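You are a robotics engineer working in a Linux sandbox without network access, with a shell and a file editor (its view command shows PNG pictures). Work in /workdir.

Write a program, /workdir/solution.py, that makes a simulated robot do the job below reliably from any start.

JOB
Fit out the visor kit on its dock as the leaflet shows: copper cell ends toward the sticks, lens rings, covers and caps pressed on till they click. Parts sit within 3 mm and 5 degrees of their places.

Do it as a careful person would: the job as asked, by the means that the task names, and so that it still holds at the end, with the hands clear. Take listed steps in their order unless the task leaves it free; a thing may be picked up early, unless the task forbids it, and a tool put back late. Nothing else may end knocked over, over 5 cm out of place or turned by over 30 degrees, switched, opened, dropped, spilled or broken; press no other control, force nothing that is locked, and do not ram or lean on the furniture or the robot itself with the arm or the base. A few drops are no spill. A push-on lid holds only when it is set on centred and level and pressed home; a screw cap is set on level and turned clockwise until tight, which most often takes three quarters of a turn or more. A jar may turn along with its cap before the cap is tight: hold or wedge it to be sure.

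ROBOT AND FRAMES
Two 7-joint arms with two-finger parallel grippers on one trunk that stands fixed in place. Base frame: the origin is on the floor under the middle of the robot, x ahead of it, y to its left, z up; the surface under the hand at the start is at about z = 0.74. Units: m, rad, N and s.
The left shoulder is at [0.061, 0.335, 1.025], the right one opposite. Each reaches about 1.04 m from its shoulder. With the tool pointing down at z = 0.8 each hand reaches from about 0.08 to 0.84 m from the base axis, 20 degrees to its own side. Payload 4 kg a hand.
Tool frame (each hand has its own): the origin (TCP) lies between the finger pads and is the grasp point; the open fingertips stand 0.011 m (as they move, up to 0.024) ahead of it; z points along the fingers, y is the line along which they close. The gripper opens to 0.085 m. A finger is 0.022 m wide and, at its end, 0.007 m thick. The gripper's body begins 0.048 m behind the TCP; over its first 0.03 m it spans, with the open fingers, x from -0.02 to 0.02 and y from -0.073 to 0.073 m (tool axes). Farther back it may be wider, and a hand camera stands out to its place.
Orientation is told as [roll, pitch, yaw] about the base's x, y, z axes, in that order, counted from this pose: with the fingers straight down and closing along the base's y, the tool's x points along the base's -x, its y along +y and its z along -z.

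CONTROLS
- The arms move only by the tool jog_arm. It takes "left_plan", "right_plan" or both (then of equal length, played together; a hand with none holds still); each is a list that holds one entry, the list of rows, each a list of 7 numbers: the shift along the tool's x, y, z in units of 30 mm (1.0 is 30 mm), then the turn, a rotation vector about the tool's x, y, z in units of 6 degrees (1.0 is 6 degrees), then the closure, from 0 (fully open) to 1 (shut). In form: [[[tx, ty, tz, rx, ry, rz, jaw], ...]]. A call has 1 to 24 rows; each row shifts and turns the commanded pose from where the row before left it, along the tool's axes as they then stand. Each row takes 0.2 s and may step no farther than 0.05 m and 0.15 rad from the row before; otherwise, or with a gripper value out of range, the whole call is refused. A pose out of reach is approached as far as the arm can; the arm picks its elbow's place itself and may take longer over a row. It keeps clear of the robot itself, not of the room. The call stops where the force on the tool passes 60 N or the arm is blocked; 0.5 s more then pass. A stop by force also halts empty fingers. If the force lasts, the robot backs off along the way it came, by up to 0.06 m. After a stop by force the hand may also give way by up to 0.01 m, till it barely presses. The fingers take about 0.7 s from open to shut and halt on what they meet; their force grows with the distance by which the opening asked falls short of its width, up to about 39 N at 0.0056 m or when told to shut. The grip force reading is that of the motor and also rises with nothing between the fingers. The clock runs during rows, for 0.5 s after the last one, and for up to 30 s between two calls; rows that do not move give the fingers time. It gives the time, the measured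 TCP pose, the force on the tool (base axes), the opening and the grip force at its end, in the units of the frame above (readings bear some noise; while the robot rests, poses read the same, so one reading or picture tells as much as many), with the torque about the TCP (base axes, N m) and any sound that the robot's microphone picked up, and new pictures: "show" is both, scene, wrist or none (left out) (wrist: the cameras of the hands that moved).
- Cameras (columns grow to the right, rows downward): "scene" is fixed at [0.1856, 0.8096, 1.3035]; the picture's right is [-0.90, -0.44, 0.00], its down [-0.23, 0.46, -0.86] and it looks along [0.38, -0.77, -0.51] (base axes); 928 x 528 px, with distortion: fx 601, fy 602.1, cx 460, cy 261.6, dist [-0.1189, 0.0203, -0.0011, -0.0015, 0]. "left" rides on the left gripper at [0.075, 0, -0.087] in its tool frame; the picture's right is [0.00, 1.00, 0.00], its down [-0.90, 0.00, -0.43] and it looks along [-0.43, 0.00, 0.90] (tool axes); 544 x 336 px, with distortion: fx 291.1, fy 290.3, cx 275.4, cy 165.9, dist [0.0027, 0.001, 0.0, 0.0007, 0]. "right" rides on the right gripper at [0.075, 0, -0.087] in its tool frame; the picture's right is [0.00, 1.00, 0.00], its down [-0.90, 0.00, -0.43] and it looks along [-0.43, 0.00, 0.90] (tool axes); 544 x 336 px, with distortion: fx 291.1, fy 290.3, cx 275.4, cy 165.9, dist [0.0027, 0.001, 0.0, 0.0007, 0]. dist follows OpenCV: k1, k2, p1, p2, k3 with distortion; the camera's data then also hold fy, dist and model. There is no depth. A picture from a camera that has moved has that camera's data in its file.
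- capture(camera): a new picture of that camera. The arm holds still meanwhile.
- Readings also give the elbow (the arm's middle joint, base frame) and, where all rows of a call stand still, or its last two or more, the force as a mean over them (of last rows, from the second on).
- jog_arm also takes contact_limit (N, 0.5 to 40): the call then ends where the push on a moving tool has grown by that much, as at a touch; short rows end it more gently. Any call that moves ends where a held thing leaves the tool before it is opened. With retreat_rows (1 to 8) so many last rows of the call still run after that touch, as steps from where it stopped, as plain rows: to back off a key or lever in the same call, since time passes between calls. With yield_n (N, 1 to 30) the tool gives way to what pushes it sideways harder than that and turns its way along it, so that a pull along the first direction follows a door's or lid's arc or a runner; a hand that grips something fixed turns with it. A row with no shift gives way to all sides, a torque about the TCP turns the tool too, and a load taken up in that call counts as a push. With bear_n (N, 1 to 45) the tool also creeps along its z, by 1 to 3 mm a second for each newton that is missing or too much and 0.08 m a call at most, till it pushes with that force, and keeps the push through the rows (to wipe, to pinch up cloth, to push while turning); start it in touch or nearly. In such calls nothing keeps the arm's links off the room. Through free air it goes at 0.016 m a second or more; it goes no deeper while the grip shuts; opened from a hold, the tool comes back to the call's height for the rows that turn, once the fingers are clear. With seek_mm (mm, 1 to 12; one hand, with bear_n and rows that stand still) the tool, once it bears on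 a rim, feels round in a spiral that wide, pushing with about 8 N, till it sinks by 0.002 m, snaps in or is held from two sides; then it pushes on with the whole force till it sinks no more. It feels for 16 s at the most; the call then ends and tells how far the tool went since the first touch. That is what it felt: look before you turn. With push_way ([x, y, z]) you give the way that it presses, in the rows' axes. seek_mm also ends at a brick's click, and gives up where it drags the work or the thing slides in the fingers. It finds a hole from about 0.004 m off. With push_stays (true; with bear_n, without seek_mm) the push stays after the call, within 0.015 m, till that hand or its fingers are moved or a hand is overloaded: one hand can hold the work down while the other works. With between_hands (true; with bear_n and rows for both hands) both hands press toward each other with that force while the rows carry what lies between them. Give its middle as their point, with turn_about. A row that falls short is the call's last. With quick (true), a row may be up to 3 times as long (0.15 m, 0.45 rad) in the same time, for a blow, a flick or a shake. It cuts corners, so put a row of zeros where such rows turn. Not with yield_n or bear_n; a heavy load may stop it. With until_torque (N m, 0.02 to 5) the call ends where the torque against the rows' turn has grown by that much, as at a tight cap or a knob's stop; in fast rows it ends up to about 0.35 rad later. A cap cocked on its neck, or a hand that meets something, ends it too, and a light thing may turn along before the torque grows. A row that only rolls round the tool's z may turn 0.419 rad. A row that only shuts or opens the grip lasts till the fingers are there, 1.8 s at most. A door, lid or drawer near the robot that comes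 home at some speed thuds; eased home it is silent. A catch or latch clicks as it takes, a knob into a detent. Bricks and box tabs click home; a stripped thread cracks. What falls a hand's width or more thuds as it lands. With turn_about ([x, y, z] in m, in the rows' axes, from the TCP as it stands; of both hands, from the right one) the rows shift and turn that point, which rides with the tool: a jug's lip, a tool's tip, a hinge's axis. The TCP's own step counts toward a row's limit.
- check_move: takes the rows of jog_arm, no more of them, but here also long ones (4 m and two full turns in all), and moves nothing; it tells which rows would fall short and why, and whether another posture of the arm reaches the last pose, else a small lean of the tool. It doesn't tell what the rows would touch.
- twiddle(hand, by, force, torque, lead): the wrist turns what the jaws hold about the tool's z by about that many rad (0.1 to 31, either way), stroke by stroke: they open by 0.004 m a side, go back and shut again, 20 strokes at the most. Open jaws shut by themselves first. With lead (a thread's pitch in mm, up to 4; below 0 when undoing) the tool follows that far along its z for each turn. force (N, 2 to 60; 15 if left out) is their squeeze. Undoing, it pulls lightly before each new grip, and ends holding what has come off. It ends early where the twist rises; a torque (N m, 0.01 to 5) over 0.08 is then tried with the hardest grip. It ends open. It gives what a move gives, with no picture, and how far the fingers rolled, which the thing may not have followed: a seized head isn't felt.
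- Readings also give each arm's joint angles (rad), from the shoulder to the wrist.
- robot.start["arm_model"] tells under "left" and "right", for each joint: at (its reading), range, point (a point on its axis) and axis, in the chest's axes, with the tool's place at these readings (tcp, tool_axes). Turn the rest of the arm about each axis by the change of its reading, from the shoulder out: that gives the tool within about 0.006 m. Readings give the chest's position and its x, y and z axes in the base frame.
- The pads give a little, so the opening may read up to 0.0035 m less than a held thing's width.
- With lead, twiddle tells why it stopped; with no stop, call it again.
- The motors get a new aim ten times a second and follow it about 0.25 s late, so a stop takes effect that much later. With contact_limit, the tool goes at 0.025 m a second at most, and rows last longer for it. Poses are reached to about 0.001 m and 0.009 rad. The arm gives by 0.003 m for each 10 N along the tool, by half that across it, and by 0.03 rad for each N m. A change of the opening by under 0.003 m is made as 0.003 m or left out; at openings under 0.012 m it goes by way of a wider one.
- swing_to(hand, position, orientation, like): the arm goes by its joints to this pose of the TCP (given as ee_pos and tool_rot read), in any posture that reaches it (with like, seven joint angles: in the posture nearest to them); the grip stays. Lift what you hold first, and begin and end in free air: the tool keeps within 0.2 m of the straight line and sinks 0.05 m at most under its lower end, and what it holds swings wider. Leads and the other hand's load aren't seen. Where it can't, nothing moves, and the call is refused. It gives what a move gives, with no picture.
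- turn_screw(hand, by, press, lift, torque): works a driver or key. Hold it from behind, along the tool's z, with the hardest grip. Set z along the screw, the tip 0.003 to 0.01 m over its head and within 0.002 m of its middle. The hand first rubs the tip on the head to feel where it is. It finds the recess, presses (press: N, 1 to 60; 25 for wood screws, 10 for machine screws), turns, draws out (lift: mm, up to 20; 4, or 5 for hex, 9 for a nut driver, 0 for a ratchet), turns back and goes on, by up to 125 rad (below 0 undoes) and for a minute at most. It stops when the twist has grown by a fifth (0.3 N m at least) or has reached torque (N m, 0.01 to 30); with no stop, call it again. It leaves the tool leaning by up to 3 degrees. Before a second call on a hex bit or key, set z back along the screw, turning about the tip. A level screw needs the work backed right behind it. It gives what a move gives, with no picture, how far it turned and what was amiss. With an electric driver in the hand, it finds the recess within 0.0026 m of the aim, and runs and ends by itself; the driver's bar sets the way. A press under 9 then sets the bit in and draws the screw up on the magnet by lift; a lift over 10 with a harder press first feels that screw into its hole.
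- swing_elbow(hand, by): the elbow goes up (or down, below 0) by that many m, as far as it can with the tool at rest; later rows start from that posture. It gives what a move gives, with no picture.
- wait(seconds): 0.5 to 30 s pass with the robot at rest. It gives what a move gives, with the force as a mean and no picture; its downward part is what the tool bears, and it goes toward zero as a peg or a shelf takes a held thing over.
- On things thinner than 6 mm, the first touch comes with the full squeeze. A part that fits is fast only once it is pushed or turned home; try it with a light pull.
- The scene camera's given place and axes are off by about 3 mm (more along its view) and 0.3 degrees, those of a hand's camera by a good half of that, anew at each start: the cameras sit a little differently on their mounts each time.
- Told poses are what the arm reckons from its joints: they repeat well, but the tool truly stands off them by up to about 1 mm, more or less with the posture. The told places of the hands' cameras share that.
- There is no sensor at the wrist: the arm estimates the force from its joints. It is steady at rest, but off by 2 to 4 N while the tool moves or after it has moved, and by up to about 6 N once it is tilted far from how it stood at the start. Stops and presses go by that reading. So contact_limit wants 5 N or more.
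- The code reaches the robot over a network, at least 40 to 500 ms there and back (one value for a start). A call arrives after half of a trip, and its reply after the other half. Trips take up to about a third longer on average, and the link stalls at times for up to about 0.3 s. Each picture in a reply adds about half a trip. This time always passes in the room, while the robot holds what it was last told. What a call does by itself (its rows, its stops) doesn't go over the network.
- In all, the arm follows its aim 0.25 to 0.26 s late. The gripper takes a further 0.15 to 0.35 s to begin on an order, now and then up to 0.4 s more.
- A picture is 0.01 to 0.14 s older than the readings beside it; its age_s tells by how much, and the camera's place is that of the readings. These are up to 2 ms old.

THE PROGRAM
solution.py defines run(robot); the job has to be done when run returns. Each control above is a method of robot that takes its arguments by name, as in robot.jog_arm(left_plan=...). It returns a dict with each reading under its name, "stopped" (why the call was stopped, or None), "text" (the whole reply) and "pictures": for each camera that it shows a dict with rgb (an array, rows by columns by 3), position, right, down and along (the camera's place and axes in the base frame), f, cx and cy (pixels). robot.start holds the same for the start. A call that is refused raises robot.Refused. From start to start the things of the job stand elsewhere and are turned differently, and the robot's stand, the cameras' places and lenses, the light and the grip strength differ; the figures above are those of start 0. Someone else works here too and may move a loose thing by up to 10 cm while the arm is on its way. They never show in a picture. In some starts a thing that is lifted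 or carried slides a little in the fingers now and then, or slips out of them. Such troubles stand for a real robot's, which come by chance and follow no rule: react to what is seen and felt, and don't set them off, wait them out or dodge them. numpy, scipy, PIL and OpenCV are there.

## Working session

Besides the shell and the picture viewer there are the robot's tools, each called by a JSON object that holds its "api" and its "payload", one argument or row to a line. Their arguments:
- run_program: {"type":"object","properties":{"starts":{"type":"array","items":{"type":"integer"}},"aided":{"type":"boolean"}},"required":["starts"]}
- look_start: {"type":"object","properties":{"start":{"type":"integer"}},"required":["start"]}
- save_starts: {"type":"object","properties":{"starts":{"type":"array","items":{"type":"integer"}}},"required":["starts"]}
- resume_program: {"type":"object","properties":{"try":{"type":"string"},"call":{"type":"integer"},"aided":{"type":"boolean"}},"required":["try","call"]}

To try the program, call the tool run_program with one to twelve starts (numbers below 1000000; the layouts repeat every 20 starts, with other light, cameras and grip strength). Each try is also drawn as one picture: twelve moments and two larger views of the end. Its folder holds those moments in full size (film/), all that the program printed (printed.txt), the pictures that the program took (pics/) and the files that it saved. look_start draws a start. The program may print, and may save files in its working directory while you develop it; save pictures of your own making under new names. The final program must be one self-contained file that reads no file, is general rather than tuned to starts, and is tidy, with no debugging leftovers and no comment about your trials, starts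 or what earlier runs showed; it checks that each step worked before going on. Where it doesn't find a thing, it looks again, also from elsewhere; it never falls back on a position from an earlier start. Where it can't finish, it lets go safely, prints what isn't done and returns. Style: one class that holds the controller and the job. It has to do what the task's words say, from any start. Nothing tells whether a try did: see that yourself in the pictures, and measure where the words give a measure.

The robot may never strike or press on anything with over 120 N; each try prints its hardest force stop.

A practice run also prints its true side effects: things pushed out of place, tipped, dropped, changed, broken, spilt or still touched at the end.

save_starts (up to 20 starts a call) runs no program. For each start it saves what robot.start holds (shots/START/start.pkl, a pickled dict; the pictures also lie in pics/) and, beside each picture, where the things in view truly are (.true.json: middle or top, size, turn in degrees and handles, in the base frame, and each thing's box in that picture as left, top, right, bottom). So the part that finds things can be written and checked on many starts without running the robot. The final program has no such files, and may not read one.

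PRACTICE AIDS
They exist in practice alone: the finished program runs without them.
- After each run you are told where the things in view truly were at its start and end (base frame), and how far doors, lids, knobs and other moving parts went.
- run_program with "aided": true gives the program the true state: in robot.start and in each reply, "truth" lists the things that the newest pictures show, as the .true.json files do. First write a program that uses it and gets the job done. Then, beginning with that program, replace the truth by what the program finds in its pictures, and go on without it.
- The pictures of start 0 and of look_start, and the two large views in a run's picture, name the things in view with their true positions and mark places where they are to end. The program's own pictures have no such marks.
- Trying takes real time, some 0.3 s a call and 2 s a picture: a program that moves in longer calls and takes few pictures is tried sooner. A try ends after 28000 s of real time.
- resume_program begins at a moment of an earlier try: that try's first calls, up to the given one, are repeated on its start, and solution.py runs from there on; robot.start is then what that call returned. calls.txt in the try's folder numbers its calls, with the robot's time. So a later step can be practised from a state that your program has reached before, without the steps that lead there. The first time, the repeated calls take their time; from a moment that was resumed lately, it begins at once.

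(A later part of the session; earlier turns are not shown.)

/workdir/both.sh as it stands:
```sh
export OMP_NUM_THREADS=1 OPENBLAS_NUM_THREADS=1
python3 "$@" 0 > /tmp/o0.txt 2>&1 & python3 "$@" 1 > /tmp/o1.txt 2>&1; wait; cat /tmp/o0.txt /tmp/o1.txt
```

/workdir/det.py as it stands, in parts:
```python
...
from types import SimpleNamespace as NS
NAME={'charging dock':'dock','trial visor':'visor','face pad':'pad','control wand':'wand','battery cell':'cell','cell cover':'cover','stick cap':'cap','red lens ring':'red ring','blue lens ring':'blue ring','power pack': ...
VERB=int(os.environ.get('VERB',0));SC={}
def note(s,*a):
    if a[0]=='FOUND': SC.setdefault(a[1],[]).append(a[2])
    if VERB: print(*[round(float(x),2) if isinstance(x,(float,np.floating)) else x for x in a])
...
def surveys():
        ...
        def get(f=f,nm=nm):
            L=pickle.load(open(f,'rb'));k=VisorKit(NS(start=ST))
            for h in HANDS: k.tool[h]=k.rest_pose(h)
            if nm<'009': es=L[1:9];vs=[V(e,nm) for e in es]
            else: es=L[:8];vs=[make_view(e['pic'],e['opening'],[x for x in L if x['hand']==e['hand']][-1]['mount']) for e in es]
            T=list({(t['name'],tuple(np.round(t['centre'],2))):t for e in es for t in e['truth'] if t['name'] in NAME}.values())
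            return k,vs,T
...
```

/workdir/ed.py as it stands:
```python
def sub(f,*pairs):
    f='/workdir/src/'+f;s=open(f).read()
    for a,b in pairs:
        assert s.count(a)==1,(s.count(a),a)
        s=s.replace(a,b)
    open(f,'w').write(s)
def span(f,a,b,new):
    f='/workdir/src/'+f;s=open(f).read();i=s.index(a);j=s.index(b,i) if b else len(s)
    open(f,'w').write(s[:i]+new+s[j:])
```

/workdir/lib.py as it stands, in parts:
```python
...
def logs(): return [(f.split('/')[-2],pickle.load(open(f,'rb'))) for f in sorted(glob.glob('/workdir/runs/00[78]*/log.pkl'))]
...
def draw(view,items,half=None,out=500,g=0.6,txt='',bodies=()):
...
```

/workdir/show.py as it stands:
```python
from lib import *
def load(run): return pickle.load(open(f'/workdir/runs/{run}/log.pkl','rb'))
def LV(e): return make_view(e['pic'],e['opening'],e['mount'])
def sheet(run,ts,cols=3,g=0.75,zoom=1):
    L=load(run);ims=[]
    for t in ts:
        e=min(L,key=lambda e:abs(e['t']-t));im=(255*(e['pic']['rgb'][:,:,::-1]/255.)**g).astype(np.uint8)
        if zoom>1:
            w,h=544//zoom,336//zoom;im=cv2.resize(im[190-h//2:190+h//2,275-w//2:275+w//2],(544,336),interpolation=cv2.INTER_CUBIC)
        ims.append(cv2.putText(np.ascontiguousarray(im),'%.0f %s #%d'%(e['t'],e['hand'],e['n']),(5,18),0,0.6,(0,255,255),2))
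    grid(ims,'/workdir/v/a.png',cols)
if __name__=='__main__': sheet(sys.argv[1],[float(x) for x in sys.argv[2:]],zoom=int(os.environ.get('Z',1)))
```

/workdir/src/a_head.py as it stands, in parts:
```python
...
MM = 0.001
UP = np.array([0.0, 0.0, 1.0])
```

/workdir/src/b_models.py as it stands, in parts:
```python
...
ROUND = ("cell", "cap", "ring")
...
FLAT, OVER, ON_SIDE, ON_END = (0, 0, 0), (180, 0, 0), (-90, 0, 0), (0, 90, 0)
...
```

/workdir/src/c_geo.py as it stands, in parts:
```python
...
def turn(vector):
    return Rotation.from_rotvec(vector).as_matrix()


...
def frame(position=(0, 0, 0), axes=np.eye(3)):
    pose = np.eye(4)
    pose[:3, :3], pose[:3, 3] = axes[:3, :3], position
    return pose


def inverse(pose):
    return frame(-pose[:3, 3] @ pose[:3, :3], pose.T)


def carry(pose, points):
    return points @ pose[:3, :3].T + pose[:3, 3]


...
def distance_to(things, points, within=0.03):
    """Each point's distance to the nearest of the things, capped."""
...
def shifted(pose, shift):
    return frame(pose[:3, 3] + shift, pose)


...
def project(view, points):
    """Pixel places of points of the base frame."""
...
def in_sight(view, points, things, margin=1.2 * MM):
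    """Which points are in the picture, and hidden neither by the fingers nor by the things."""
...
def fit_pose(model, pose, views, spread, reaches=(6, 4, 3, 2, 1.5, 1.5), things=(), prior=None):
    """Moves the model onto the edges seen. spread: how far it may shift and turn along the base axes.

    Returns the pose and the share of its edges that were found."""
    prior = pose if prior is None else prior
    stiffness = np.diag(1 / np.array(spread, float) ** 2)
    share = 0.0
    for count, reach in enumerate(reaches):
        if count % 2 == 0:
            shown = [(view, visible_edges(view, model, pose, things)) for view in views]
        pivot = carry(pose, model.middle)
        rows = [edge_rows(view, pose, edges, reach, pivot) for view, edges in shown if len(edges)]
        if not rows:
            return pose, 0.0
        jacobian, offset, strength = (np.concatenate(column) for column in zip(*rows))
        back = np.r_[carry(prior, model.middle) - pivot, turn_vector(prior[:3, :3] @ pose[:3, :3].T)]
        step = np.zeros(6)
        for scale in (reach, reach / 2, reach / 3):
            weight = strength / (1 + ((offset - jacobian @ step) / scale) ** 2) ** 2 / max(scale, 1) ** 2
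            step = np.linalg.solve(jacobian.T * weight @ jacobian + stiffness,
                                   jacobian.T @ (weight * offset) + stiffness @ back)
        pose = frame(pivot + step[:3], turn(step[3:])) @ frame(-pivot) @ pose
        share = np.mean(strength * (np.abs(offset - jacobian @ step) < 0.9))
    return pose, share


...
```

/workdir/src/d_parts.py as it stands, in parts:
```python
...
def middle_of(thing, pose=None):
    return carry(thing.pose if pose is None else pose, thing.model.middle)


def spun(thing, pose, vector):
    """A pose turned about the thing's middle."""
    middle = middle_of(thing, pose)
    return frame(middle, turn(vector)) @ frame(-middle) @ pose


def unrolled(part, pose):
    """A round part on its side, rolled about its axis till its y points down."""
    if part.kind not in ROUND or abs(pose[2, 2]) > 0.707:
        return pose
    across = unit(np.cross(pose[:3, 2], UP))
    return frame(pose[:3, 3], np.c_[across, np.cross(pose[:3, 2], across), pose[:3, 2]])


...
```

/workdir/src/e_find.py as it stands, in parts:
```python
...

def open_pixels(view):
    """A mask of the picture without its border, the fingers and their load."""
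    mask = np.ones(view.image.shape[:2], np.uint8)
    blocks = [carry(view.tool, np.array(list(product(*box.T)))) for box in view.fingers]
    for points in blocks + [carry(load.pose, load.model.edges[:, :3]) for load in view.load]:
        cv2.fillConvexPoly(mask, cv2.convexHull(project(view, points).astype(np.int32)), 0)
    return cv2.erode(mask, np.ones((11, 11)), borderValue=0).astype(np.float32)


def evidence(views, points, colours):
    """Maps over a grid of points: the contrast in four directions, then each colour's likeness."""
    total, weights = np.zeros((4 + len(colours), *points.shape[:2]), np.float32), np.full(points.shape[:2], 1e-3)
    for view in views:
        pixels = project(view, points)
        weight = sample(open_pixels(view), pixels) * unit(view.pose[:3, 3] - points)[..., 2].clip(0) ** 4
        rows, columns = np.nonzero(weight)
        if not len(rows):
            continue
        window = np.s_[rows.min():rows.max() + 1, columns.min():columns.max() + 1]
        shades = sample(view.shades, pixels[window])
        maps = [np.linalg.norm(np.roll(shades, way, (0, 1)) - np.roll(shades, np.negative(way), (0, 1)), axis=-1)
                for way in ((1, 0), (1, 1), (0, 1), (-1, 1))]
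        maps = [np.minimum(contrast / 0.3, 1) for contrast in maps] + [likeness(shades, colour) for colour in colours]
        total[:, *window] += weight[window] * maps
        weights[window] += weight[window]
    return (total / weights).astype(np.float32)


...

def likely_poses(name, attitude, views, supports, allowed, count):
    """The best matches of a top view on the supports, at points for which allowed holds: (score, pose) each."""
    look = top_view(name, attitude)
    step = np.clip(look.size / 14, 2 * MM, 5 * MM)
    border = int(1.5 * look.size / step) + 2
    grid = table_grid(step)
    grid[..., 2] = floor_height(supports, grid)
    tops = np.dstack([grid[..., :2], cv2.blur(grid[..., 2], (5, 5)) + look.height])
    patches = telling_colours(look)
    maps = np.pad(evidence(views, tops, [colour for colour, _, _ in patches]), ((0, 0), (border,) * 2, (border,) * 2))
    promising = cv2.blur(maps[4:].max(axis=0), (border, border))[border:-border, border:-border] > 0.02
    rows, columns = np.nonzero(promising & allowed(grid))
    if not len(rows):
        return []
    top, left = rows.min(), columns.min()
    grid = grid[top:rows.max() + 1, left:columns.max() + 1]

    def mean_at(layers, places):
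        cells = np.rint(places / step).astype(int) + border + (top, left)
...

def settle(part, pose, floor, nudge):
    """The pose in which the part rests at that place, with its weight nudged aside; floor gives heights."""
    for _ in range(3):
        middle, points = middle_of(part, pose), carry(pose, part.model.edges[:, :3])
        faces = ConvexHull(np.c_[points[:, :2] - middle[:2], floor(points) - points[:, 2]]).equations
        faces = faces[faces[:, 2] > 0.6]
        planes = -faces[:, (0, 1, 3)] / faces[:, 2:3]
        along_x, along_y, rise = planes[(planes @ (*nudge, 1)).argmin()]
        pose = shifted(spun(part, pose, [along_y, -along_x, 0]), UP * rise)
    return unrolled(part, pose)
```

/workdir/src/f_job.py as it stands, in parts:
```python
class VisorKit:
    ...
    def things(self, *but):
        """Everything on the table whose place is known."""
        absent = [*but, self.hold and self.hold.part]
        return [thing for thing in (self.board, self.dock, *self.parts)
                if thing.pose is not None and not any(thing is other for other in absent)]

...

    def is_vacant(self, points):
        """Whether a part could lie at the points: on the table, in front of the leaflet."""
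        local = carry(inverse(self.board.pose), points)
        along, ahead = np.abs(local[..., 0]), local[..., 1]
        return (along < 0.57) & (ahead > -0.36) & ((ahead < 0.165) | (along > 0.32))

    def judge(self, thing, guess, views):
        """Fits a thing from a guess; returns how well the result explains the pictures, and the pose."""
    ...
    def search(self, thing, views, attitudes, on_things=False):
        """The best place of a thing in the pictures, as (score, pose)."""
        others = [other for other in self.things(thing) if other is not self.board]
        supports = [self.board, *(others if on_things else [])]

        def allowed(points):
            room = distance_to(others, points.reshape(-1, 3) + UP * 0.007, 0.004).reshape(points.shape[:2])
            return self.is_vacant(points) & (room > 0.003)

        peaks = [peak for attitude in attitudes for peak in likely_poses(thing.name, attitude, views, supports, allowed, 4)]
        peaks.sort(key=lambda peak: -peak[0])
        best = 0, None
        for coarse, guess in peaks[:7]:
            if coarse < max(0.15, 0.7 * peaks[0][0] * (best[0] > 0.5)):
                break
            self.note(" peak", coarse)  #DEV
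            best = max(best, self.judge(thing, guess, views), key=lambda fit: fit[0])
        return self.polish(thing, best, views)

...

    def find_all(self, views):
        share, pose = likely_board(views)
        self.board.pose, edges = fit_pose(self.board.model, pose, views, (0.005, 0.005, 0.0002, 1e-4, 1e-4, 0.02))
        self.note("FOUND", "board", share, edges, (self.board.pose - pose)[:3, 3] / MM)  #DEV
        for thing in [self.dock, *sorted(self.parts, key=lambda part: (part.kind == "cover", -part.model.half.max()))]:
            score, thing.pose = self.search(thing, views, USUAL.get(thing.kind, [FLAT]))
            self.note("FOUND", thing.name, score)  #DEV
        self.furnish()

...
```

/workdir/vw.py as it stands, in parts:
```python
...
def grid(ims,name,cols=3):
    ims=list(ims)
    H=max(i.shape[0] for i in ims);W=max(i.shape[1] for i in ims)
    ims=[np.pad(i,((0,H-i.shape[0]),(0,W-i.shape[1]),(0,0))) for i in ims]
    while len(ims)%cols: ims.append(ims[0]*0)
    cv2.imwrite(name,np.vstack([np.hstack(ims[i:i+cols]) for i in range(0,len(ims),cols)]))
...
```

View /workdir/v/a.png

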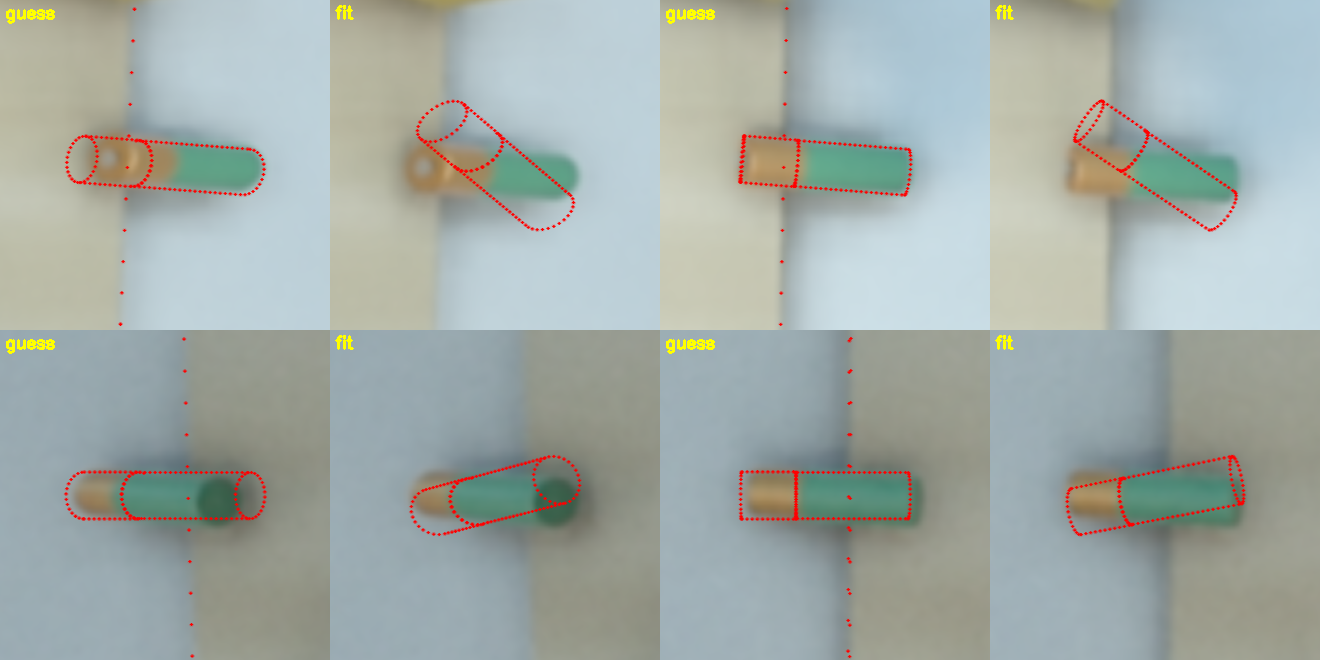

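```bash
cd /workdir && cat > e1.py <<'E'
from ed import *
span('e_find.py','def settle(',None,'''def settle(part, pose, floor, nudge):
    """The pose in which the part rests at that place, with its weight nudged aside; floor gives heights."""
    free = np.outer(pose[:2, 2], pose[:2, 2]) if lies_to_roll(part, pose) else np.eye(2)
    for _ in range(3):
        middle, points = middle_of(part, pose), carry(pose, part.model.edges[:, :3])
        faces = ConvexHull(np.c_[points[:, :2] - middle[:2], floor(points) - points[:, 2]]).equations
        faces = faces[faces[:, 2] > 0.6]
        planes = -faces[:, (0, 1, 3)] / faces[:, 2:3]
        plane = planes[(planes @ (*free @ nudge, 1)).argmin()]
        along_x, along_y = free @ plane[:2]
        pose = shifted(spun(part, pose, [along_y, -along_x, 0]), UP * plane[2])
    return unrolled(part, pose)
''')
sub('d_parts.py',('''def unrolled(part, pose):''','''def lies_to_roll(part, pose):
    return part.kind in ROUND and abs(pose[2, 2]) < 0.707


def unrolled(part, pose):'''),('''    if part.kind not in ROUND or abs(pose[2, 2]) > 0.707:
        return pose''','''    if not lies_to_roll(part, pose):
        return pose'''))
sub('e_find.py',('''def open_pixels(view):
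    """A mask of the picture without its border, the fingers and their load."""''','''def open_pixels(view, covers):
    """A mask of the picture without its border, the fingers, their load and the covering things."""'''),
('''    return cv2.erode(mask, np.ones((11, 11)), borderValue=0).astype(np.float32)
''','''    mask = cv2.erode(mask, np.ones((11, 11)), borderValue=0)
    for thing in covers:
        cv2.fillConvexPoly(mask, cv2.convexHull(project(view, carry(thing.pose, thing.model.edges[:, :3])).astype(np.int32)), 0)
    return mask.astype(np.float32)
'''),('def evidence(views, points, colours):','def evidence(views, points, colours, covers=()):'),('open_pixels(view), pixels','open_pixels(view, covers), pixels'),
('def likely_poses(name, attitude, views, supports, allowed, count):','def likely_poses(name, attitude, views, supports, covers, allowed, count):'),
('''    maps = np.pad(evidence(views, tops, [colour for colour, _, _ in patches]), ((0, 0), (border,) * 2, (border,) * 2))
''','''    maps = evidence(views, tops, [colour for colour, _, _ in patches], covers)
    maps = np.pad(maps, ((0, 0), (border, border), (border, border)))
'''))
span('f_job.py','        peaks = [peak for attitude','    def find_all','''        covers = [other for other in others if other.kind == "visor" and not on_things]
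        peaks = [peak for attitude in attitudes
                 for peak in likely_poses(thing.name, attitude, views, supports, covers, allowed, 6)]
        peaks.sort(key=lambda peak: -peak[0])
        best = 0, None
        for coarse, guess in peaks[:8]:
            if coarse < max(0.15, 0.7 * peaks[0][0] * (best[0] > 0.5)):
                break
            self.note(" peak", coarse)  #DEV
            for half_turns in (0, 1) if thing.kind in ("dock", "visor", "pad") else (0,):
                match = self.judge(thing, spun(thing, guess, UP * np.pi * half_turns), views)
                best = max(best, match, key=lambda fit: fit[0])
        return self.polish(thing, best, views)

    def polish(self, thing, best, views):
        """Tries a middling match again from a little to each side."""
        score, pose = best
        step = np.clip(thing.model.half.max() / 20, 3 * MM, 8 * MM)
        for shift in np.array([(1, 0, 0), (-1, 0, 0), (0, 1, 0), (0, -1, 0)]) if 0.15 < score < 0.55 else ():
            best = max(best, self.judge(thing, shifted(pose, shift * step), views), key=lambda fit: fit[0])
        return self.polish(thing, best, views) if best[0] > score + 0.05 else best

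''')
E
python3 e1.py; bash both.sh det.py
```

```text
007_start16 21 
008_start0 20 
008_start10 20 cap 0.57 d[0 0 1] yaw0 tilt 135/90
008_start15 25 
008_start19 29 
008_start3 31 red ring 0.62 d[ 3  0 -1] yaw0 tilt 18/22; cap 0.49 d[ 2 -2  2] yaw0 tilt 90/0; cover 0.48 d[307 220  -5] yaw86 tilt 0/18
008_start6 19 
012_start12 22 
012_start14 23 
012_start17 17 
012_start7 18 
007_start5 47 pack 0.69 d[0 0 0] yaw-89 tilt 90/90
008_start1 31 board 0.45 d[-5  0  1] yaw-1 tilt 0/0
008_start12 20 
008_start18 26 cover 0.55 d[ 0 -1  0] yaw-1 tilt 29/23
008_start2 20 
008_start4 25 
008_start8 19 pack 0.93 d[-1  0  0] yaw59 tilt 90/90
012_start13 29 
012_start15 24 
012_start2 25 
012_start9 19 
```

```bash
cd /workdir && cat > t.py <<'E'
from det import *
import det
G=dict(surveys());ims=[]
k,vs,T=G['008_start3']();k.find_all(vs)
cs=[p for p in k.parts if p.kind=='cover']
print([(t['centre'],t['yaw'],t['tilt']) for t in T if t['name']=='cell cover'],[middle_of(c) for c in cs])
th=cs[1]
for P in (th.pose,frame((.496,-.406,.745))):
    for v in sorted([v for v in vs if in_sight(v,P[None,:3,3],[])[0]],key=lambda v:np.linalg.norm(v.pose[:3,3]-P[:3,3]))[:3]: ims.append(draw(v,[(th.model,P)],out=330,half=70))
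grid(ims,'v/a.png',3)
th.pose=None;det.VERB=1;k.search(th,vs,[FLAT])
E
python3 t.py | grep -v refine | head -40
```

```text
[([0.508, 0.262, 0.755], 102.0, 0), ([0.496, -0.406, 0.751], -86.0, 18)] [array([0.51, 0.26, 0.75]), array([ 0.8 , -0.19,  0.75])]
 peak 0.55
  cand cover 0.39 0.32 [ 801.26 -113.68  750.47] [ 0.34 -0.01  0.94]
 peak 0.54
  cand cover 0.49 0.43 [ 801.26 -186.5   750.74] [-0.32  0.03  0.95]
 peak 0.53
  cand cover 0.24 0.2 [798.33 132.77 751.31] [ 0.33 -0.05  0.94]
 peak 0.53
  cand cover 0.26 0.21 [ 802.9  -140.28  751.47] [-0.17  0.13  0.98]
 peak 0.5
  cand cover 0.35 0 [490.05 257.19 754.63] [0. 0. 1.]
 peak 0.49
  cand cover 0.28 0.23 [ 803.01 -162.65  751.31] [-0.21  0.1   0.97]
  cand cover 0.55 0.48 [ 802.64 -186.43  745.82] [-0.  0.  1.]
  cand cover 0.5 0.44 [ 802.02 -186.31  750.04] [-0.33 -0.    0.95]
  cand cover 0.51 0.45 [ 802.02 -186.05  750.03] [-0.33  0.    0.95]
  cand cover 0.52 0.45 [ 802.01 -186.53  750.04] [-0.33 -0.    0.95]
```

View /workdir/v/a.png

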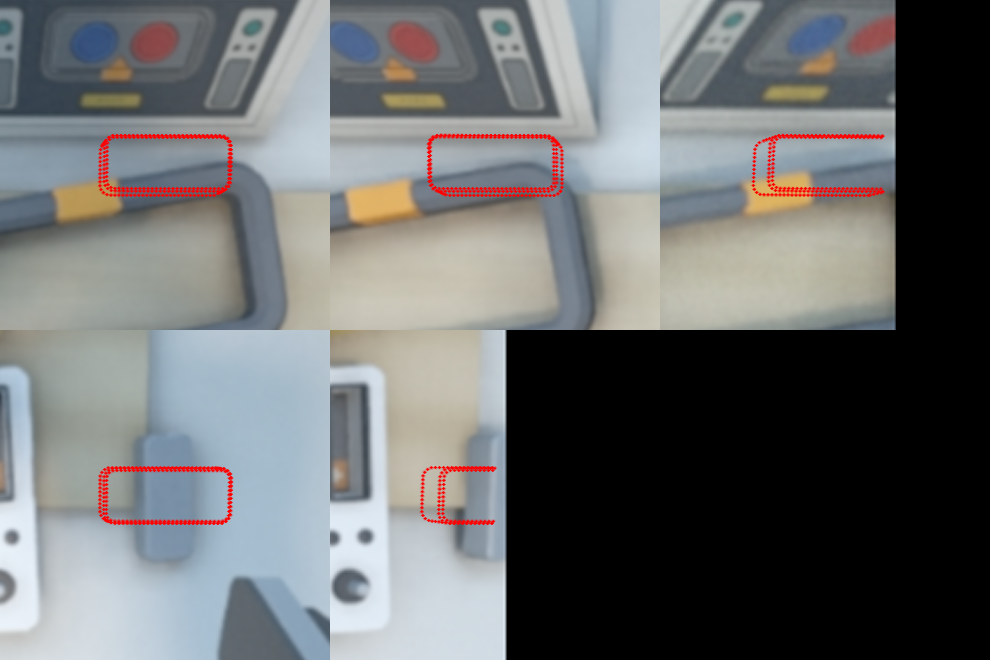

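```bash
cd /workdir && cat > t.py <<'E'
from det import *
import json,collections
R=collections.defaultdict(list);B=[]
for s in range(20):
    T={}
    for f in glob.glob(f'shots/{s}/pics/*.true.json'):
        J=json.load(open(f));J=J if isinstance(J,list) else J.get('things',J)
        for t in J: T[(t['name'],tuple(np.round(t['centre'],2)))]=t
    T=list(T.values());b=[t for t in T if t['name']=='visor kit board'][0];P=frame(b['centre'],turn(UP*np.radians(b['yaw'])));B.append((*b['centre'][:2],b['yaw']))
    for t in T:
        if t['name'] in NAME: R[NAME[t['name']]].append(np.r_[carry(inverse(P),np.array(t['centre']))[:2],t['centre'][:2]])
print(np.min(B,0),np.max(B,0))
for k,a in R.items():
    a=np.array(a)*1000;print(k,len(a),'|along|',np.abs(a[:,0]).min().round(),np.abs(a[:,0]).max().round(),'ahead',a[:,1].min().round(),a[:,1].max().round(),'base',a[:,2:].min(0).round(),a[:,2:].max(0).round())
E
python3 t.py
```

```text
Traceback (most recent call last):
  File "/workdir/t.py", line 9, in <module>
    T=list(T.values());b=[t for t in T if t['name']=='visor kit board'][0];P=frame(b['centre'],turn(UP*np.radians(b['yaw'])));B.append((*b['centre'][:2],b['yaw']))
                         ~~~~~~~~~~~~~~~~~~~~~~~~~~~~~~~~~~~~~~~~~~~~~~^^^
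IndexError: list index out of range
```

```bash
cd /workdir && ls shots/0 shots/0/pics; head -c 400 $(find shots/0 -name '*.true.json' | head -1); cat tab.py
```

```text
shots/0:
pics
start.pkl

shots/0/pics:
000_left.json
000_left.png
000_left.true.json
000_right.json
000_right.png
000_right.true.json
000_scene.json
000_scene.png
000_scene.true.json
{"time_s": 0.0, "things": [{"name": "charging dock", "centre": [0.526, 0.032, 0.76], "size": [0.33, 0.156, 0.024], "yaw": -89.0, "tilt": 1, "foot_top_z": [0.746, 0.774], "box": [394, 227, 561, 360]}, {"name": "trial visor", "centre": [0.732, 0.127, 0.777], "size": [0.176, 0.092, 0.057], "yaw": -90.0, "tilt": 0, "foot_top_z": [0.749, 0.806], "box": [298, 233, 397, 317]}, {"name": "face pad", "centrimport json,glob,collections
T=collections.defaultdict(list)
for s in range(20):
    seen={}
    for c in ['scene','left','right']:
        for t in json.load(open(f'shots/{s}/pics/000_{c}.true.json'))['things']:
            seen[(t['name'],tuple(t['centre']))]=t
    for k,t in sorted(seen.items()):
        T[t['name']].append((s,t))
for n,l in T.items():
    print(n, l[0][1]['size'], set(k for s,t in l for k in t))
    for s,t in l: print('  ',s,*t['centre'],t['yaw'],t['tilt'],*t['foot_top_z'])
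```

```bash
cd /workdir && sed -i "s/T=list(T.values());b=\[t for t in T if t\['name'\]=='visor kit board'\]\[0\]/T=list(T.values());b=[t for t in T if t['name']=='visor kit board']\n    if not b: continue\n    b=b[0]/" t.py && python3 t.py
```

```text
[  0.63  -0.08 -91.  ] [  0.7    0.12 -89.  ]
dock 19 |along| 0.0 80.0 ahead -158.0 -68.0 base [482. -78.] [628. 122.]
visor 19 |along| 96.0 107.0 ahead 47.0 93.0 base [687.  27.] [787. 227.]
pad 19 |along| 108.0 120.0 ahead 91.0 103.0 base [ 722. -188.] [789.  12.]
pack 19 |along| 233.0 413.0 ahead -168.0 153.0 base [ 534. -465.] [ 793. -218.]
wand 38 |along| 124.0 336.0 ahead -157.0 -13.0 base [ 483. -318.] [623. 373.]
cell 38 |along| 120.0 445.0 ahead -185.0 156.0 base [ 465. -423.] [798. 487.]
blue ring 19 |along| 246.0 377.0 ahead -101.0 155.0 base [ 539. -385.] [ 795. -160.]
cover 38 |along| 235.0 380.0 ahead -158.0 144.0 base [ 482. -406.] [780. 501.]
cap 38 |along| 52.0 397.0 ahead -145.0 161.0 base [ 499. -475.] [842. 399.]
red ring 19 |along| 258.0 373.0 ahead -151.0 156.0 base [501. 230.] [848. 449.]
board 19 |along| 0.0 0.0 ahead -0.0 0.0 base [629. -78.] [696. 122.]
```

```bash
cd /workdir && cat >> t.py <<'E'
for k,a in R.items(): print(k,[tuple((np.array(x[:2])*1000).round().astype(int).tolist()) for x in a if x[1]>.135])
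E
python3 t.py | tail -11; cat > e1.py <<'E'
from ed import *
sub('c_geo.py',('''        share = np.mean(strength * (np.abs(offset - jacobian @ step) < 0.9))
    return pose, share
''','''    found = strength * (np.abs(offset - jacobian @ step) < 0.9)
    ways = np.concatenate([np.abs(edges[:, 3:6]).argmax(axis=1) for _, edges in shown])
    shares = [found[ways == way].mean() for way in range(3) if np.mean(ways == way) > 0.12]
    return pose, np.prod(shares) ** (1 / len(shares))
'''),('''    share = 0.0
    for count, reach''','''    for count, reach'''),('Returns the pose and the share of its edges that were found."""','Returns the pose and the share of its edges that were found, each direction counting alike."""'))
sub('f_job.py',('''            room = distance_to(others, points.reshape(-1, 3) + UP * 0.007, 0.004).reshape(points.shape[:2])
            return self.is_vacant(points) & (room > 0.003)
''','''            room = distance_to(others, points.reshape(-1, 3) + UP * 0.007, 0.007).reshape(points.shape[:2])
            return self.is_vacant(points, thing.model.half[:2].min()) & (room > 0.006)
'''),('''    def is_vacant(self, points):
        """Whether a part could lie at the points: on the table, in front of the leaflet."""''','''    def is_vacant(self, points, radius):
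        """Whether a part of that radius could lie at the points: on the table, in front of the leaflet."""'''),
('((ahead < 0.165) | (along > 0.32))','((ahead + radius < 0.163) | (along > 0.28))'))
E
python3 e1.py; bash both.sh det.py
```

```text
dock []
visor []
pad []
pack [(339, 151), (413, 153), (288, 148), (290, 145)]
wand []
cell [(-296, 150), (318, 146), (-290, 156)]
blue ring [(304, 155), (373, 136), (282, 142)]
cover [(-278, 144), (316, 141)]
cap [(232, 144), (-363, 145), (-235, 147), (358, 137), (320, 161), (-327, 137), (351, 141), (-244, 145), (337, 141)]
red ring [(-359, 151), (-338, 137), (-292, 156), (-315, 135), (-303, 155)]
board []
007_start16 19 
008_start0 20 
008_start10 21 cap 0.57 d[0 0 1] yaw0 tilt 135/90
008_start15 24 
008_start19 27 
008_start3 27 red ring 0.60 d[ 3  0 -1] yaw0 tilt 18/22; cap 0.49 d[ 2 -2  2] yaw0 tilt 90/0
008_start6 17 
012_start12 20 
012_start14 23 
012_start17 15 
012_start7 20 
007_start5 44 pack 0.69 d[0 0 0] yaw-89 tilt 90/90
008_start1 29 board 0.45 d[-5  0  1] yaw-1 tilt 0/0
008_start12 20 
008_start18 24 
008_start2 20 cap 0.76 d[0 1 0] yaw0 tilt 180/0
008_start4 22 
008_start8 15 pack 0.89 d[-1  0  0] yaw59 tilt 90/90
012_start13 25 
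012_start15 21 
012_start2 22 
012_start9 15 
```

```bash
cd /workdir && cat > t.py <<'E'
from det import *
ims=[]
for nm,L in logs():
    for i in range(9,len(L)-1,2):
        es=L[i:i+2];vs=[V(e,nm) for e in es];tcp=vs[0].tool[:3,3]
        for t in es[1]['truth']:
            if np.linalg.norm((t['centre']-tcp)[:2])<.05 and (t['name']=='stick cap' and (t['tilt']>0 or nm[-2:] in('t2','t3')) or t['name']=='power pack' and t['tilt']>30):
                k=NAME[t['name']];print(nm,i,k,t['centre'],t['tilt'],t['yaw'])
                for v in vs:
                    c=project(v,np.array(t['centre']));h=45 if k=='cap' else 110
                    im=cv2.resize(cv2.getRectSubPix(v.image,(2*h,2*h),tuple(map(float,c))),(200,200),interpolation=cv2.INTER_CUBIC).clip(0,255).astype(np.uint8)[:,:,::-1].copy()
                    ims.append(cv2.putText(im,'%s %d'%(nm[9:],t['tilt']),(3,15),0,.5,(0,0,255),1))
grid(ims,'v/a.png',6)
E
python3 t.py
```

```text
Traceback (most recent call last):
  File "/workdir/t.py", line 13, in <module>
    grid(ims,'v/a.png',6)
    ~~~~^^^^^^^^^^^^^^^^^
  File "/workdir/vw.py", line 4, in grid
    H=max(i.shape[0] for i in ims);W=max(i.shape[1] for i in ims)
ValueError: max() iterable argument is empty
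```

View /workdir/v/a.png

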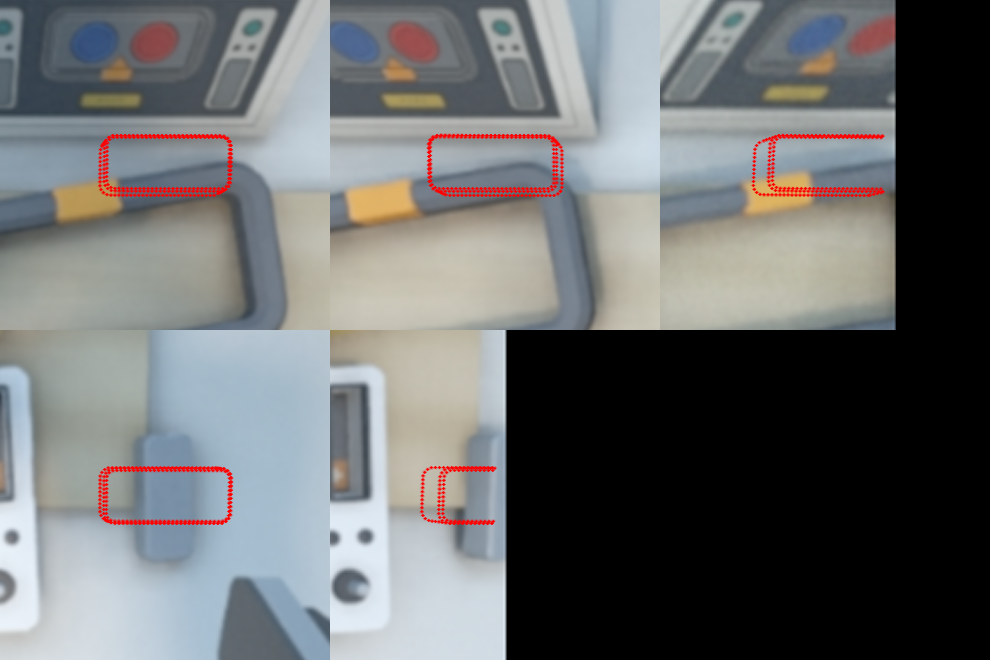

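```bash
cd /workdir && cat > t.py <<'E'
from det import *
ims=[]
for nm,L in logs():
    done=set()
    for i in range(9,len(L)):
        e=L[i];v=V(e,nm)
        for t in e['truth']:
            c=project(v,np.array(t['centre']));dist=np.linalg.norm(t['centre']-v.pose[:3,3])
            if dist<.23 and np.hypot(*(c-(275,166)))<130 and (t['name']=='stick cap' and (t['tilt']>30 or nm[-2:] in('t2','t3')) or t['name']=='power pack' and t['tilt']>30):
                k=NAME[t['name']];print(nm,i,k,t['centre'],t['tilt'],round(dist,2),end='; ')
                h=40 if k=='cap' else 90
                im=cv2.resize(cv2.getRectSubPix(v.image,(2*h,2*h),tuple(map(float,c))),(200,200),interpolation=cv2.INTER_CUBIC).clip(0,255).astype(np.uint8)[:,:,::-1].copy()
                ims.append(cv2.putText(im,'%s %d'%(nm[9:],t['tilt']),(3,15),0,.5,(0,0,255),1))
grid(ims[:24],'v/a.png',6)
E
python3 t.py
```

```text
007_start16 30 cap [0.584, -0.475, 0.747] 180 0.23; 007_start16 31 cap [0.584, -0.475, 0.747] 180 0.23; 007_start16 32 cap [0.584, -0.475, 0.747] 180 0.19; 007_start5 25 cap [0.591, -0.313, 0.749] 90 0.22; 007_start5 26 pack [0.649, -0.338, 0.755] 90 0.18; 007_start5 26 cap [0.591, -0.313, 0.749] 90 0.19; 007_start5 28 cap [0.591, -0.313, 0.749] 90 0.22; 007_start5 29 pack [0.649, -0.338, 0.755] 90 0.22; 007_start5 30 pack [0.649, -0.338, 0.755] 90 0.18; 007_start5 30 cap [0.591, -0.313, 0.749] 90 0.22; 007_start5 35 pack [0.649, -0.338, 0.755] 90 0.22; 008_start10 35 cap [0.801, -0.298, 0.749] 90 0.22; 008_start10 36 cap [0.801, -0.298, 0.749] 90 0.19; 008_start18 36 cap [0.75, -0.26, 0.749] 90 0.19; 008_start18 37 cap [0.75, -0.26, 0.749] 90 0.21; 008_start2 19 cap [0.799, 0.399, 0.756] 0 0.22; 008_start2 20 cap [0.799, 0.399, 0.756] 0 0.19; 008_start2 23 cap [0.5, -0.125, 0.756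] 0 0.21; 008_start2 24 cap [0.5, -0.125, 0.756] 0 0.18; 008_start3 15 cap [0.608, 0.351, 0.747] 0 0.22; 008_start3 16 cap [0.608, 0.351, 0.747] 0 0.19; 008_start3 31 cap [0.703, -0.272, 0.756] 0 0.22; 008_start3 32 cap [0.703, -0.272, 0.756] 0 0.18; 008_start8 35 pack [0.789, -0.426, 0.75] 90 0.22; 008_start8 36 pack [0.789, -0.426, 0.75] 90 0.19; 
```

View /workdir/v/a.png

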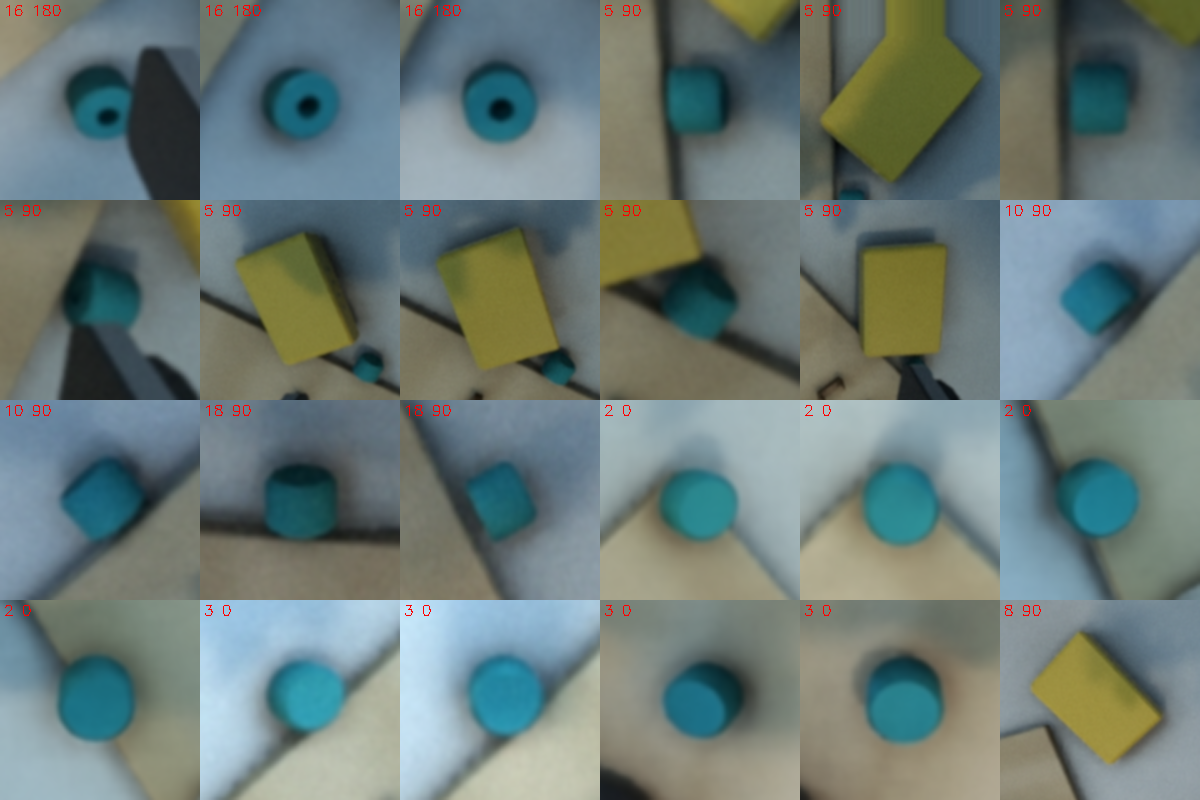

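```bash
cd /workdir && cat > st.py <<'E'
import sys,glob,re,collections
D=collections.defaultdict(list)
for f in sorted(g for p in sys.argv[1:] for g in glob.glob(f'runs/{p}*/notes.txt')):
    cur=None
    for l in open(f):
        w=l.split()
        if len(w)>2 and w[1]=='plan': cur=w[3] if w[3]=='ring' else w[2]
        m=re.match(r'\d+\s+(touch|ftouch|eased|feased|press8|fpress40|seek) \[\s*(\S+)\s+(\S+)\s+(\S+?)\s*\]',l)
        if m: D[cur,m[1]].append(round(float(m[4])))
        m=re.match(r'\d+ gripped (\S+)',l)
        if m: D[cur,'grip'].append(round(float(m[1])*1000))
for k in sorted(D): print(*k,' '.join(f'{v}x{n}' for v,n in sorted(collections.Counter(D[k]).items())))
E
python3 st.py 010 012; grep -h seated runs/012*/notes.txt | awk '{k=$3; if($4=="ring")k="ring"; print k, $(NF-1)}' | sort | awk '{if(!($1 in m))m[$1]=$2} END{for(k in m)printf "%s %s; ",k,m[k]}'; echo; grep -h " hold " runs/012*/notes.txt | awk '{print $NF}' | sort | head -12 | tr '\n' ' '; grep -h " host " runs/012*/notes.txt | awk '{print $NF}' | sort | head -12 | tr '\n' ' '; grep -h -B1 -A3 "left the tool" runs/012*/texts.txt | cut -c1-330 | head
```

```text
cap eased -8x1 -5x1 -4x1 -3x2 -2x1 -1x5 0x1 1x3 2x1
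cap grip 16x10 17x8
cap touch -2x3 -1x3 0x1 2x2 3x1 6x4 7x4
cell eased 3x2 4x1 5x1 6x3 7x3 8x4
cell fpress40 -6x2 -5x2 -4x1 -3x2 -2x7
cell ftouch 1x4 2x3 3x3 4x2 5x1 6x1
cell grip 14x17
cell press8 2x1 3x2 4x1 5x1 6x2 7x6 8x1
cell touch 3x2 4x2 6x3 7x4 8x3 11x1 14x1
cover eased -4x3 -2x1 -1x5 0x5 1x1 2x1
cover ftouch 1x1 2x1
cover grip 0x1 28x16 64x1 65x1
cover touch -2x1 -1x2 0x5 1x6 2x2 3x1 4x1
pack eased -1x1 0x3 1x2 2x1 7x1
pack grip 70x9
pack press8 -1x2 0x2 1x3 7x1
pack touch -1x1 0x3 1x4 7x1
pad eased -1x1 0x2 1x3 6x1 12x1
pad grip 15x9
pad press8 -1x1 0x4 1x1 6x1 9x1
pad touch -1x1 0x3 1x1 3x1 4x1 6x1 10x1
ring eased -6x3 -4x1 -2x1 -1x4 0x2 1x5
ring ftouch 1x4 2x2
ring grip 47x2 48x6 49x10
ring touch 1x4 2x12 4x2
visor eased 0x2 1x5 2x1
visor grip 40x10 44x1
visor press8 0x7 1x1
visor touch 0x8 1x1
wand eased -3x2 -2x3 -1x4 0x4 1x2 3x1
wand grip 40x18
wand press8 -4x2 -3x4 -2x1 -1x3 0x4 1x2
wand touch -2x4 -1x6 0x6 1x2
cap 0.83; wand 0.72; pad 0.61; cell 0.65; ring 0.76; visor 0.81; pack 0.8; cover 0.65; 
0.36 0.36 0.39 0.48 0.49 0.5 0.51 0.52 0.53 0.55 0.55 0.56 0.51 0.55 0.58 0.61 0.62 0.62 0.63 0.64 0.65 0.66 0.66 0.66 t: 140.1
stopped in row 3 (right hand): the held thing left the tool; the commanded pose is now the measured one
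# 82 jog_arm {'right_plan': 1} [('r', [0.5143, -0.0818, 0.8515], [1.4, 0.9, -0.6], 0.0343)] 
t: 141.1
# 83 jog_arm {'right_plan': 2} [('r', [0.5123, -0.0816, 0.8913], [-0.3, 1.7, -1.4], 0.0343)] 
--
t: 181.8
stopped in row 7 (left hand): the held thing left the tool; the commanded pose is now the measured one
# 125 jog_arm {'left_plan': 1} [('l', [0.6538, -0.0412, 0.8543], [2.1, -0.6, -0.2], 0.0337)] 
t: 182.5
```

```bash
cd /workdir && for r in runs/012*; do awk -v r=$r '/ plan /{p=$0} /touch \[/ && !/ftouch/{s=$0; gsub(/[\[\]]/," ",s); split(s,a," "); if((a[5]>9.5 && p~/cell/)||(a[5]>5 && p~/pack/)){print r, p; n=10}} n>0{print substr($0,1,110); n--}' $r/notes.txt; done; grep -c "left the tool" runs/012*/texts.txt; grep -h TROUBLE runs/012*/notes.txt | uniq | cut -c1-100 | uniq -f1
```

```text
runs/012_start12 648 plan pack right 1.55 0.014 True 10.0
678     touch [-0.09  0.21  6.76] [0.3, 0.3, 1.4] 0.07 stopped in row 7 (right hand): the force on the tool ch
680     press8 [0.01 0.21 6.76] [-0.9, -0.7, 6.8] 0.07  {}
684     eased [-0.19  0.21  7.26] [0.3, -0.5, 0.7] 0.07  {}
690 host dock [ 0.37 -0.61  0.62] [ 0.15 -0.09 -0.18] 0.92
690 seated pack [0.78 0.68 0.07] 1.0 0.94 0
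runs/012_start12/texts.txt:1
runs/012_start13/texts.txt:1
runs/012_start14/texts.txt:0
runs/012_start15/texts.txt:0
runs/012_start17/texts.txt:1
runs/012_start2/texts.txt:0
runs/012_start7/texts.txt:0
runs/012_start9/texts.txt:2
56 TROUBLE the fingers missed the visor
403 TROUBLE no grip on the cell
65 TROUBLE the left hand was stopped on its way: stopped in row 5 (left hand): the held thing left t
472 TROUBLE the right hand has no free way
```

```bash
cd /workdir && for r in runs/012* runs/010*; do grep -h -A9 -E " touch \[ *\S+ +\S+ +1[0-9]\." $r/notes.txt | cut -c1-110 | sed "s|^|${r:9} |"; done | head -32; grep -B6 -A3 "missed the visor" runs/012*/notes.txt | cut -c1-130;  grep -B8 -A3 "no free way" runs/012_start17/notes.txt | cut -c1-130|head -12
```

```text
start9 256     touch [-0.13 -1.02 10.42] [-0.2, 0.4, 3.6] 0.0156 stopped in row 6 (right hand): the force on the tool
start9 258     press8 [-0.13 -0.42  9.42] [-1.0, -0.3, 7.1] 0.0156  {}
start9 262     eased [-0.63 -0.82 11.52] [0.4, 2.1, 1.1] 0.0156  {}
start9 270 host visor [-0.57  0.77  0.05] [ 0.85 -0.06 -0.01] 0.9
start9 270 seated pad [ 0.43 -2.14  4.53] 6.73 0.78 0
start9 270 plan wand left 0.66 0.014 True 1.64
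start9 279 found wand [-0.69  0.16 -0.82] 0.0001 0 0.85
start9 287 gripped 0.04 [0.3, -2.0, -1.2] [0.74 0.2  0.67]
start9 295 hold [-1.17  0.11  0.1 ] [0.04 0.19 0.07] 0.8
start9 295 hold [0.02 0.01 0.07] [ 0.08  0.2  -0.03] 0.82
start1 297     touch [ 0.6   0.02 11.24] [-3.4, 0.3, 0.9] 0.0139 stopped in row 9 (left hand): the force on the tool 
start1 300     left [ 0.1   0.62 51.24] [-1.6, 1.3, -0.7] 0.0196 None {"left joints allow a turn about the tool's z o
start1 306 host wand [-0.41  1.26 -0.17] [ 0.02  0.11 -0.2 ] 0.8
start1 306 seated cell [-0.17 -1.17  0.22] 2.95 0.54
start1 306 plan cell right 0.53 0.014 True 0.0
start1 314 found cell [-0.25  0.25 -0.51] 0.0 0 0.88
start1 320 gripped 0.0139 [1.7, -1.2, -0.1] [-0.61 -0.86  0.13]
start1 327 hold [-1.07  0.02 -0.43] [ 0.   -0.    0.05] 0.86
start1 327 hold [ 0.04  0.01 -0.04] [0.   0.09 0.13] 0.92
start1 327 host wand [ 0.15 -0.13  0.21] [-0.04 -0.02  0.03] 0.82
start1 --
start1 332     touch [ 0.36  0.32 13.58] [0.9, -2.2, 1.5] 0.0139 stopped in row 9 (right hand): the force on the tool
start1 335     left [ 0.36  0.52 52.98] [1.4, -2.0, -1.5] 0.0196 None {"right joints allow a turn about the tool's z 
start1 339 host wand [-0.38 -0.03  0.14] [-0.03 -0.15 -0.02] 0.78
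start1 339 seated cell [ 0.9  -1.04  2.76] 8.74 0.56
start1 339 plan cover left 1.27 0.014 True 16.91
start1 346 found cover [ 0.45 -0.   -0.98] 15.96 15 0.84
start1 354 gripped 0.0276 [-2.7, 1.9, 3.5] [0.42 0.74 0.45]
start1 365 hold [-0.6   0.05  0.37] [ 0.01 -0.    0.1 ] 1.0
start1 365 hold [-0.07 -0.07  0.14] [-0.   -0.14 -0.2 ] 0.88
start1 365 host wand [ 0.39  1.82 -0.  ] [ 0.09 -0.15  0.67] 0.6
runs/012_start13/notes.txt-39 found cap [ 1.69  0.4  -0.48] 0.0 0 0.95
runs/012_start13/notes.txt-39 found cap [ 0.12 -0.71 -0.22] 0.0005 0 1.0
runs/012_start13/notes.txt-39 found pack [ 0.47 -0.62  0.22] 0.0001 0 0.96
runs/012_start13/notes.txt-39 plan visor left 1.95 0.014 True 20.0
runs/012_start13/notes.txt-47 found visor [ 0.79  0.49 -0.39] 0.0 0 0.8
runs/012_start13/notes.txt-54 gripped 0.0445 [0.8, 0.8, 0.9] [-0.83 -0.42 -0.71]
runs/012_start13/notes.txt:56 TROUBLE the fingers missed the visor
runs/012_start13/notes.txt-56 plan visor left 1.9 0.014 True 20.0
runs/012_start13/notes.txt-60 found visor [ 0.57  1.07 -0.47] 0.0 0 0.79
runs/012_start13/notes.txt-60 plan visor left 1.9 0.014 True 20.0
439     fpress40 [ 2.44 -2.34 -2.12] [-8.0, 5.8, 39.9] 0.0  {}
450 host wand [ 0.48 -0.4  -0.65] [ 0.6  -0.21 -0.2 ] 0.8
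450 seated cell [ 0.26 -0.29  0.69] 1.95 0.76 0
450 plan cell right 1.28 0.014 True 19.82
462 found cell [0. 0. 0.] 31.47 142 0.0
462 plan cell right 1.81 0.014 True 51.47
467 found cell [ 0.17 -0.4  -0.08] 0.001 142 0.73
467 plan cell right 1.66 0.014 True 10.0
472 TROUBLE the right hand has no free way
472 plan cell right 1.36 0.014 True 10.0
474 TROUBLE the right hand has no free way
474 plan cell right 1.36 0.014 True 10.0
```

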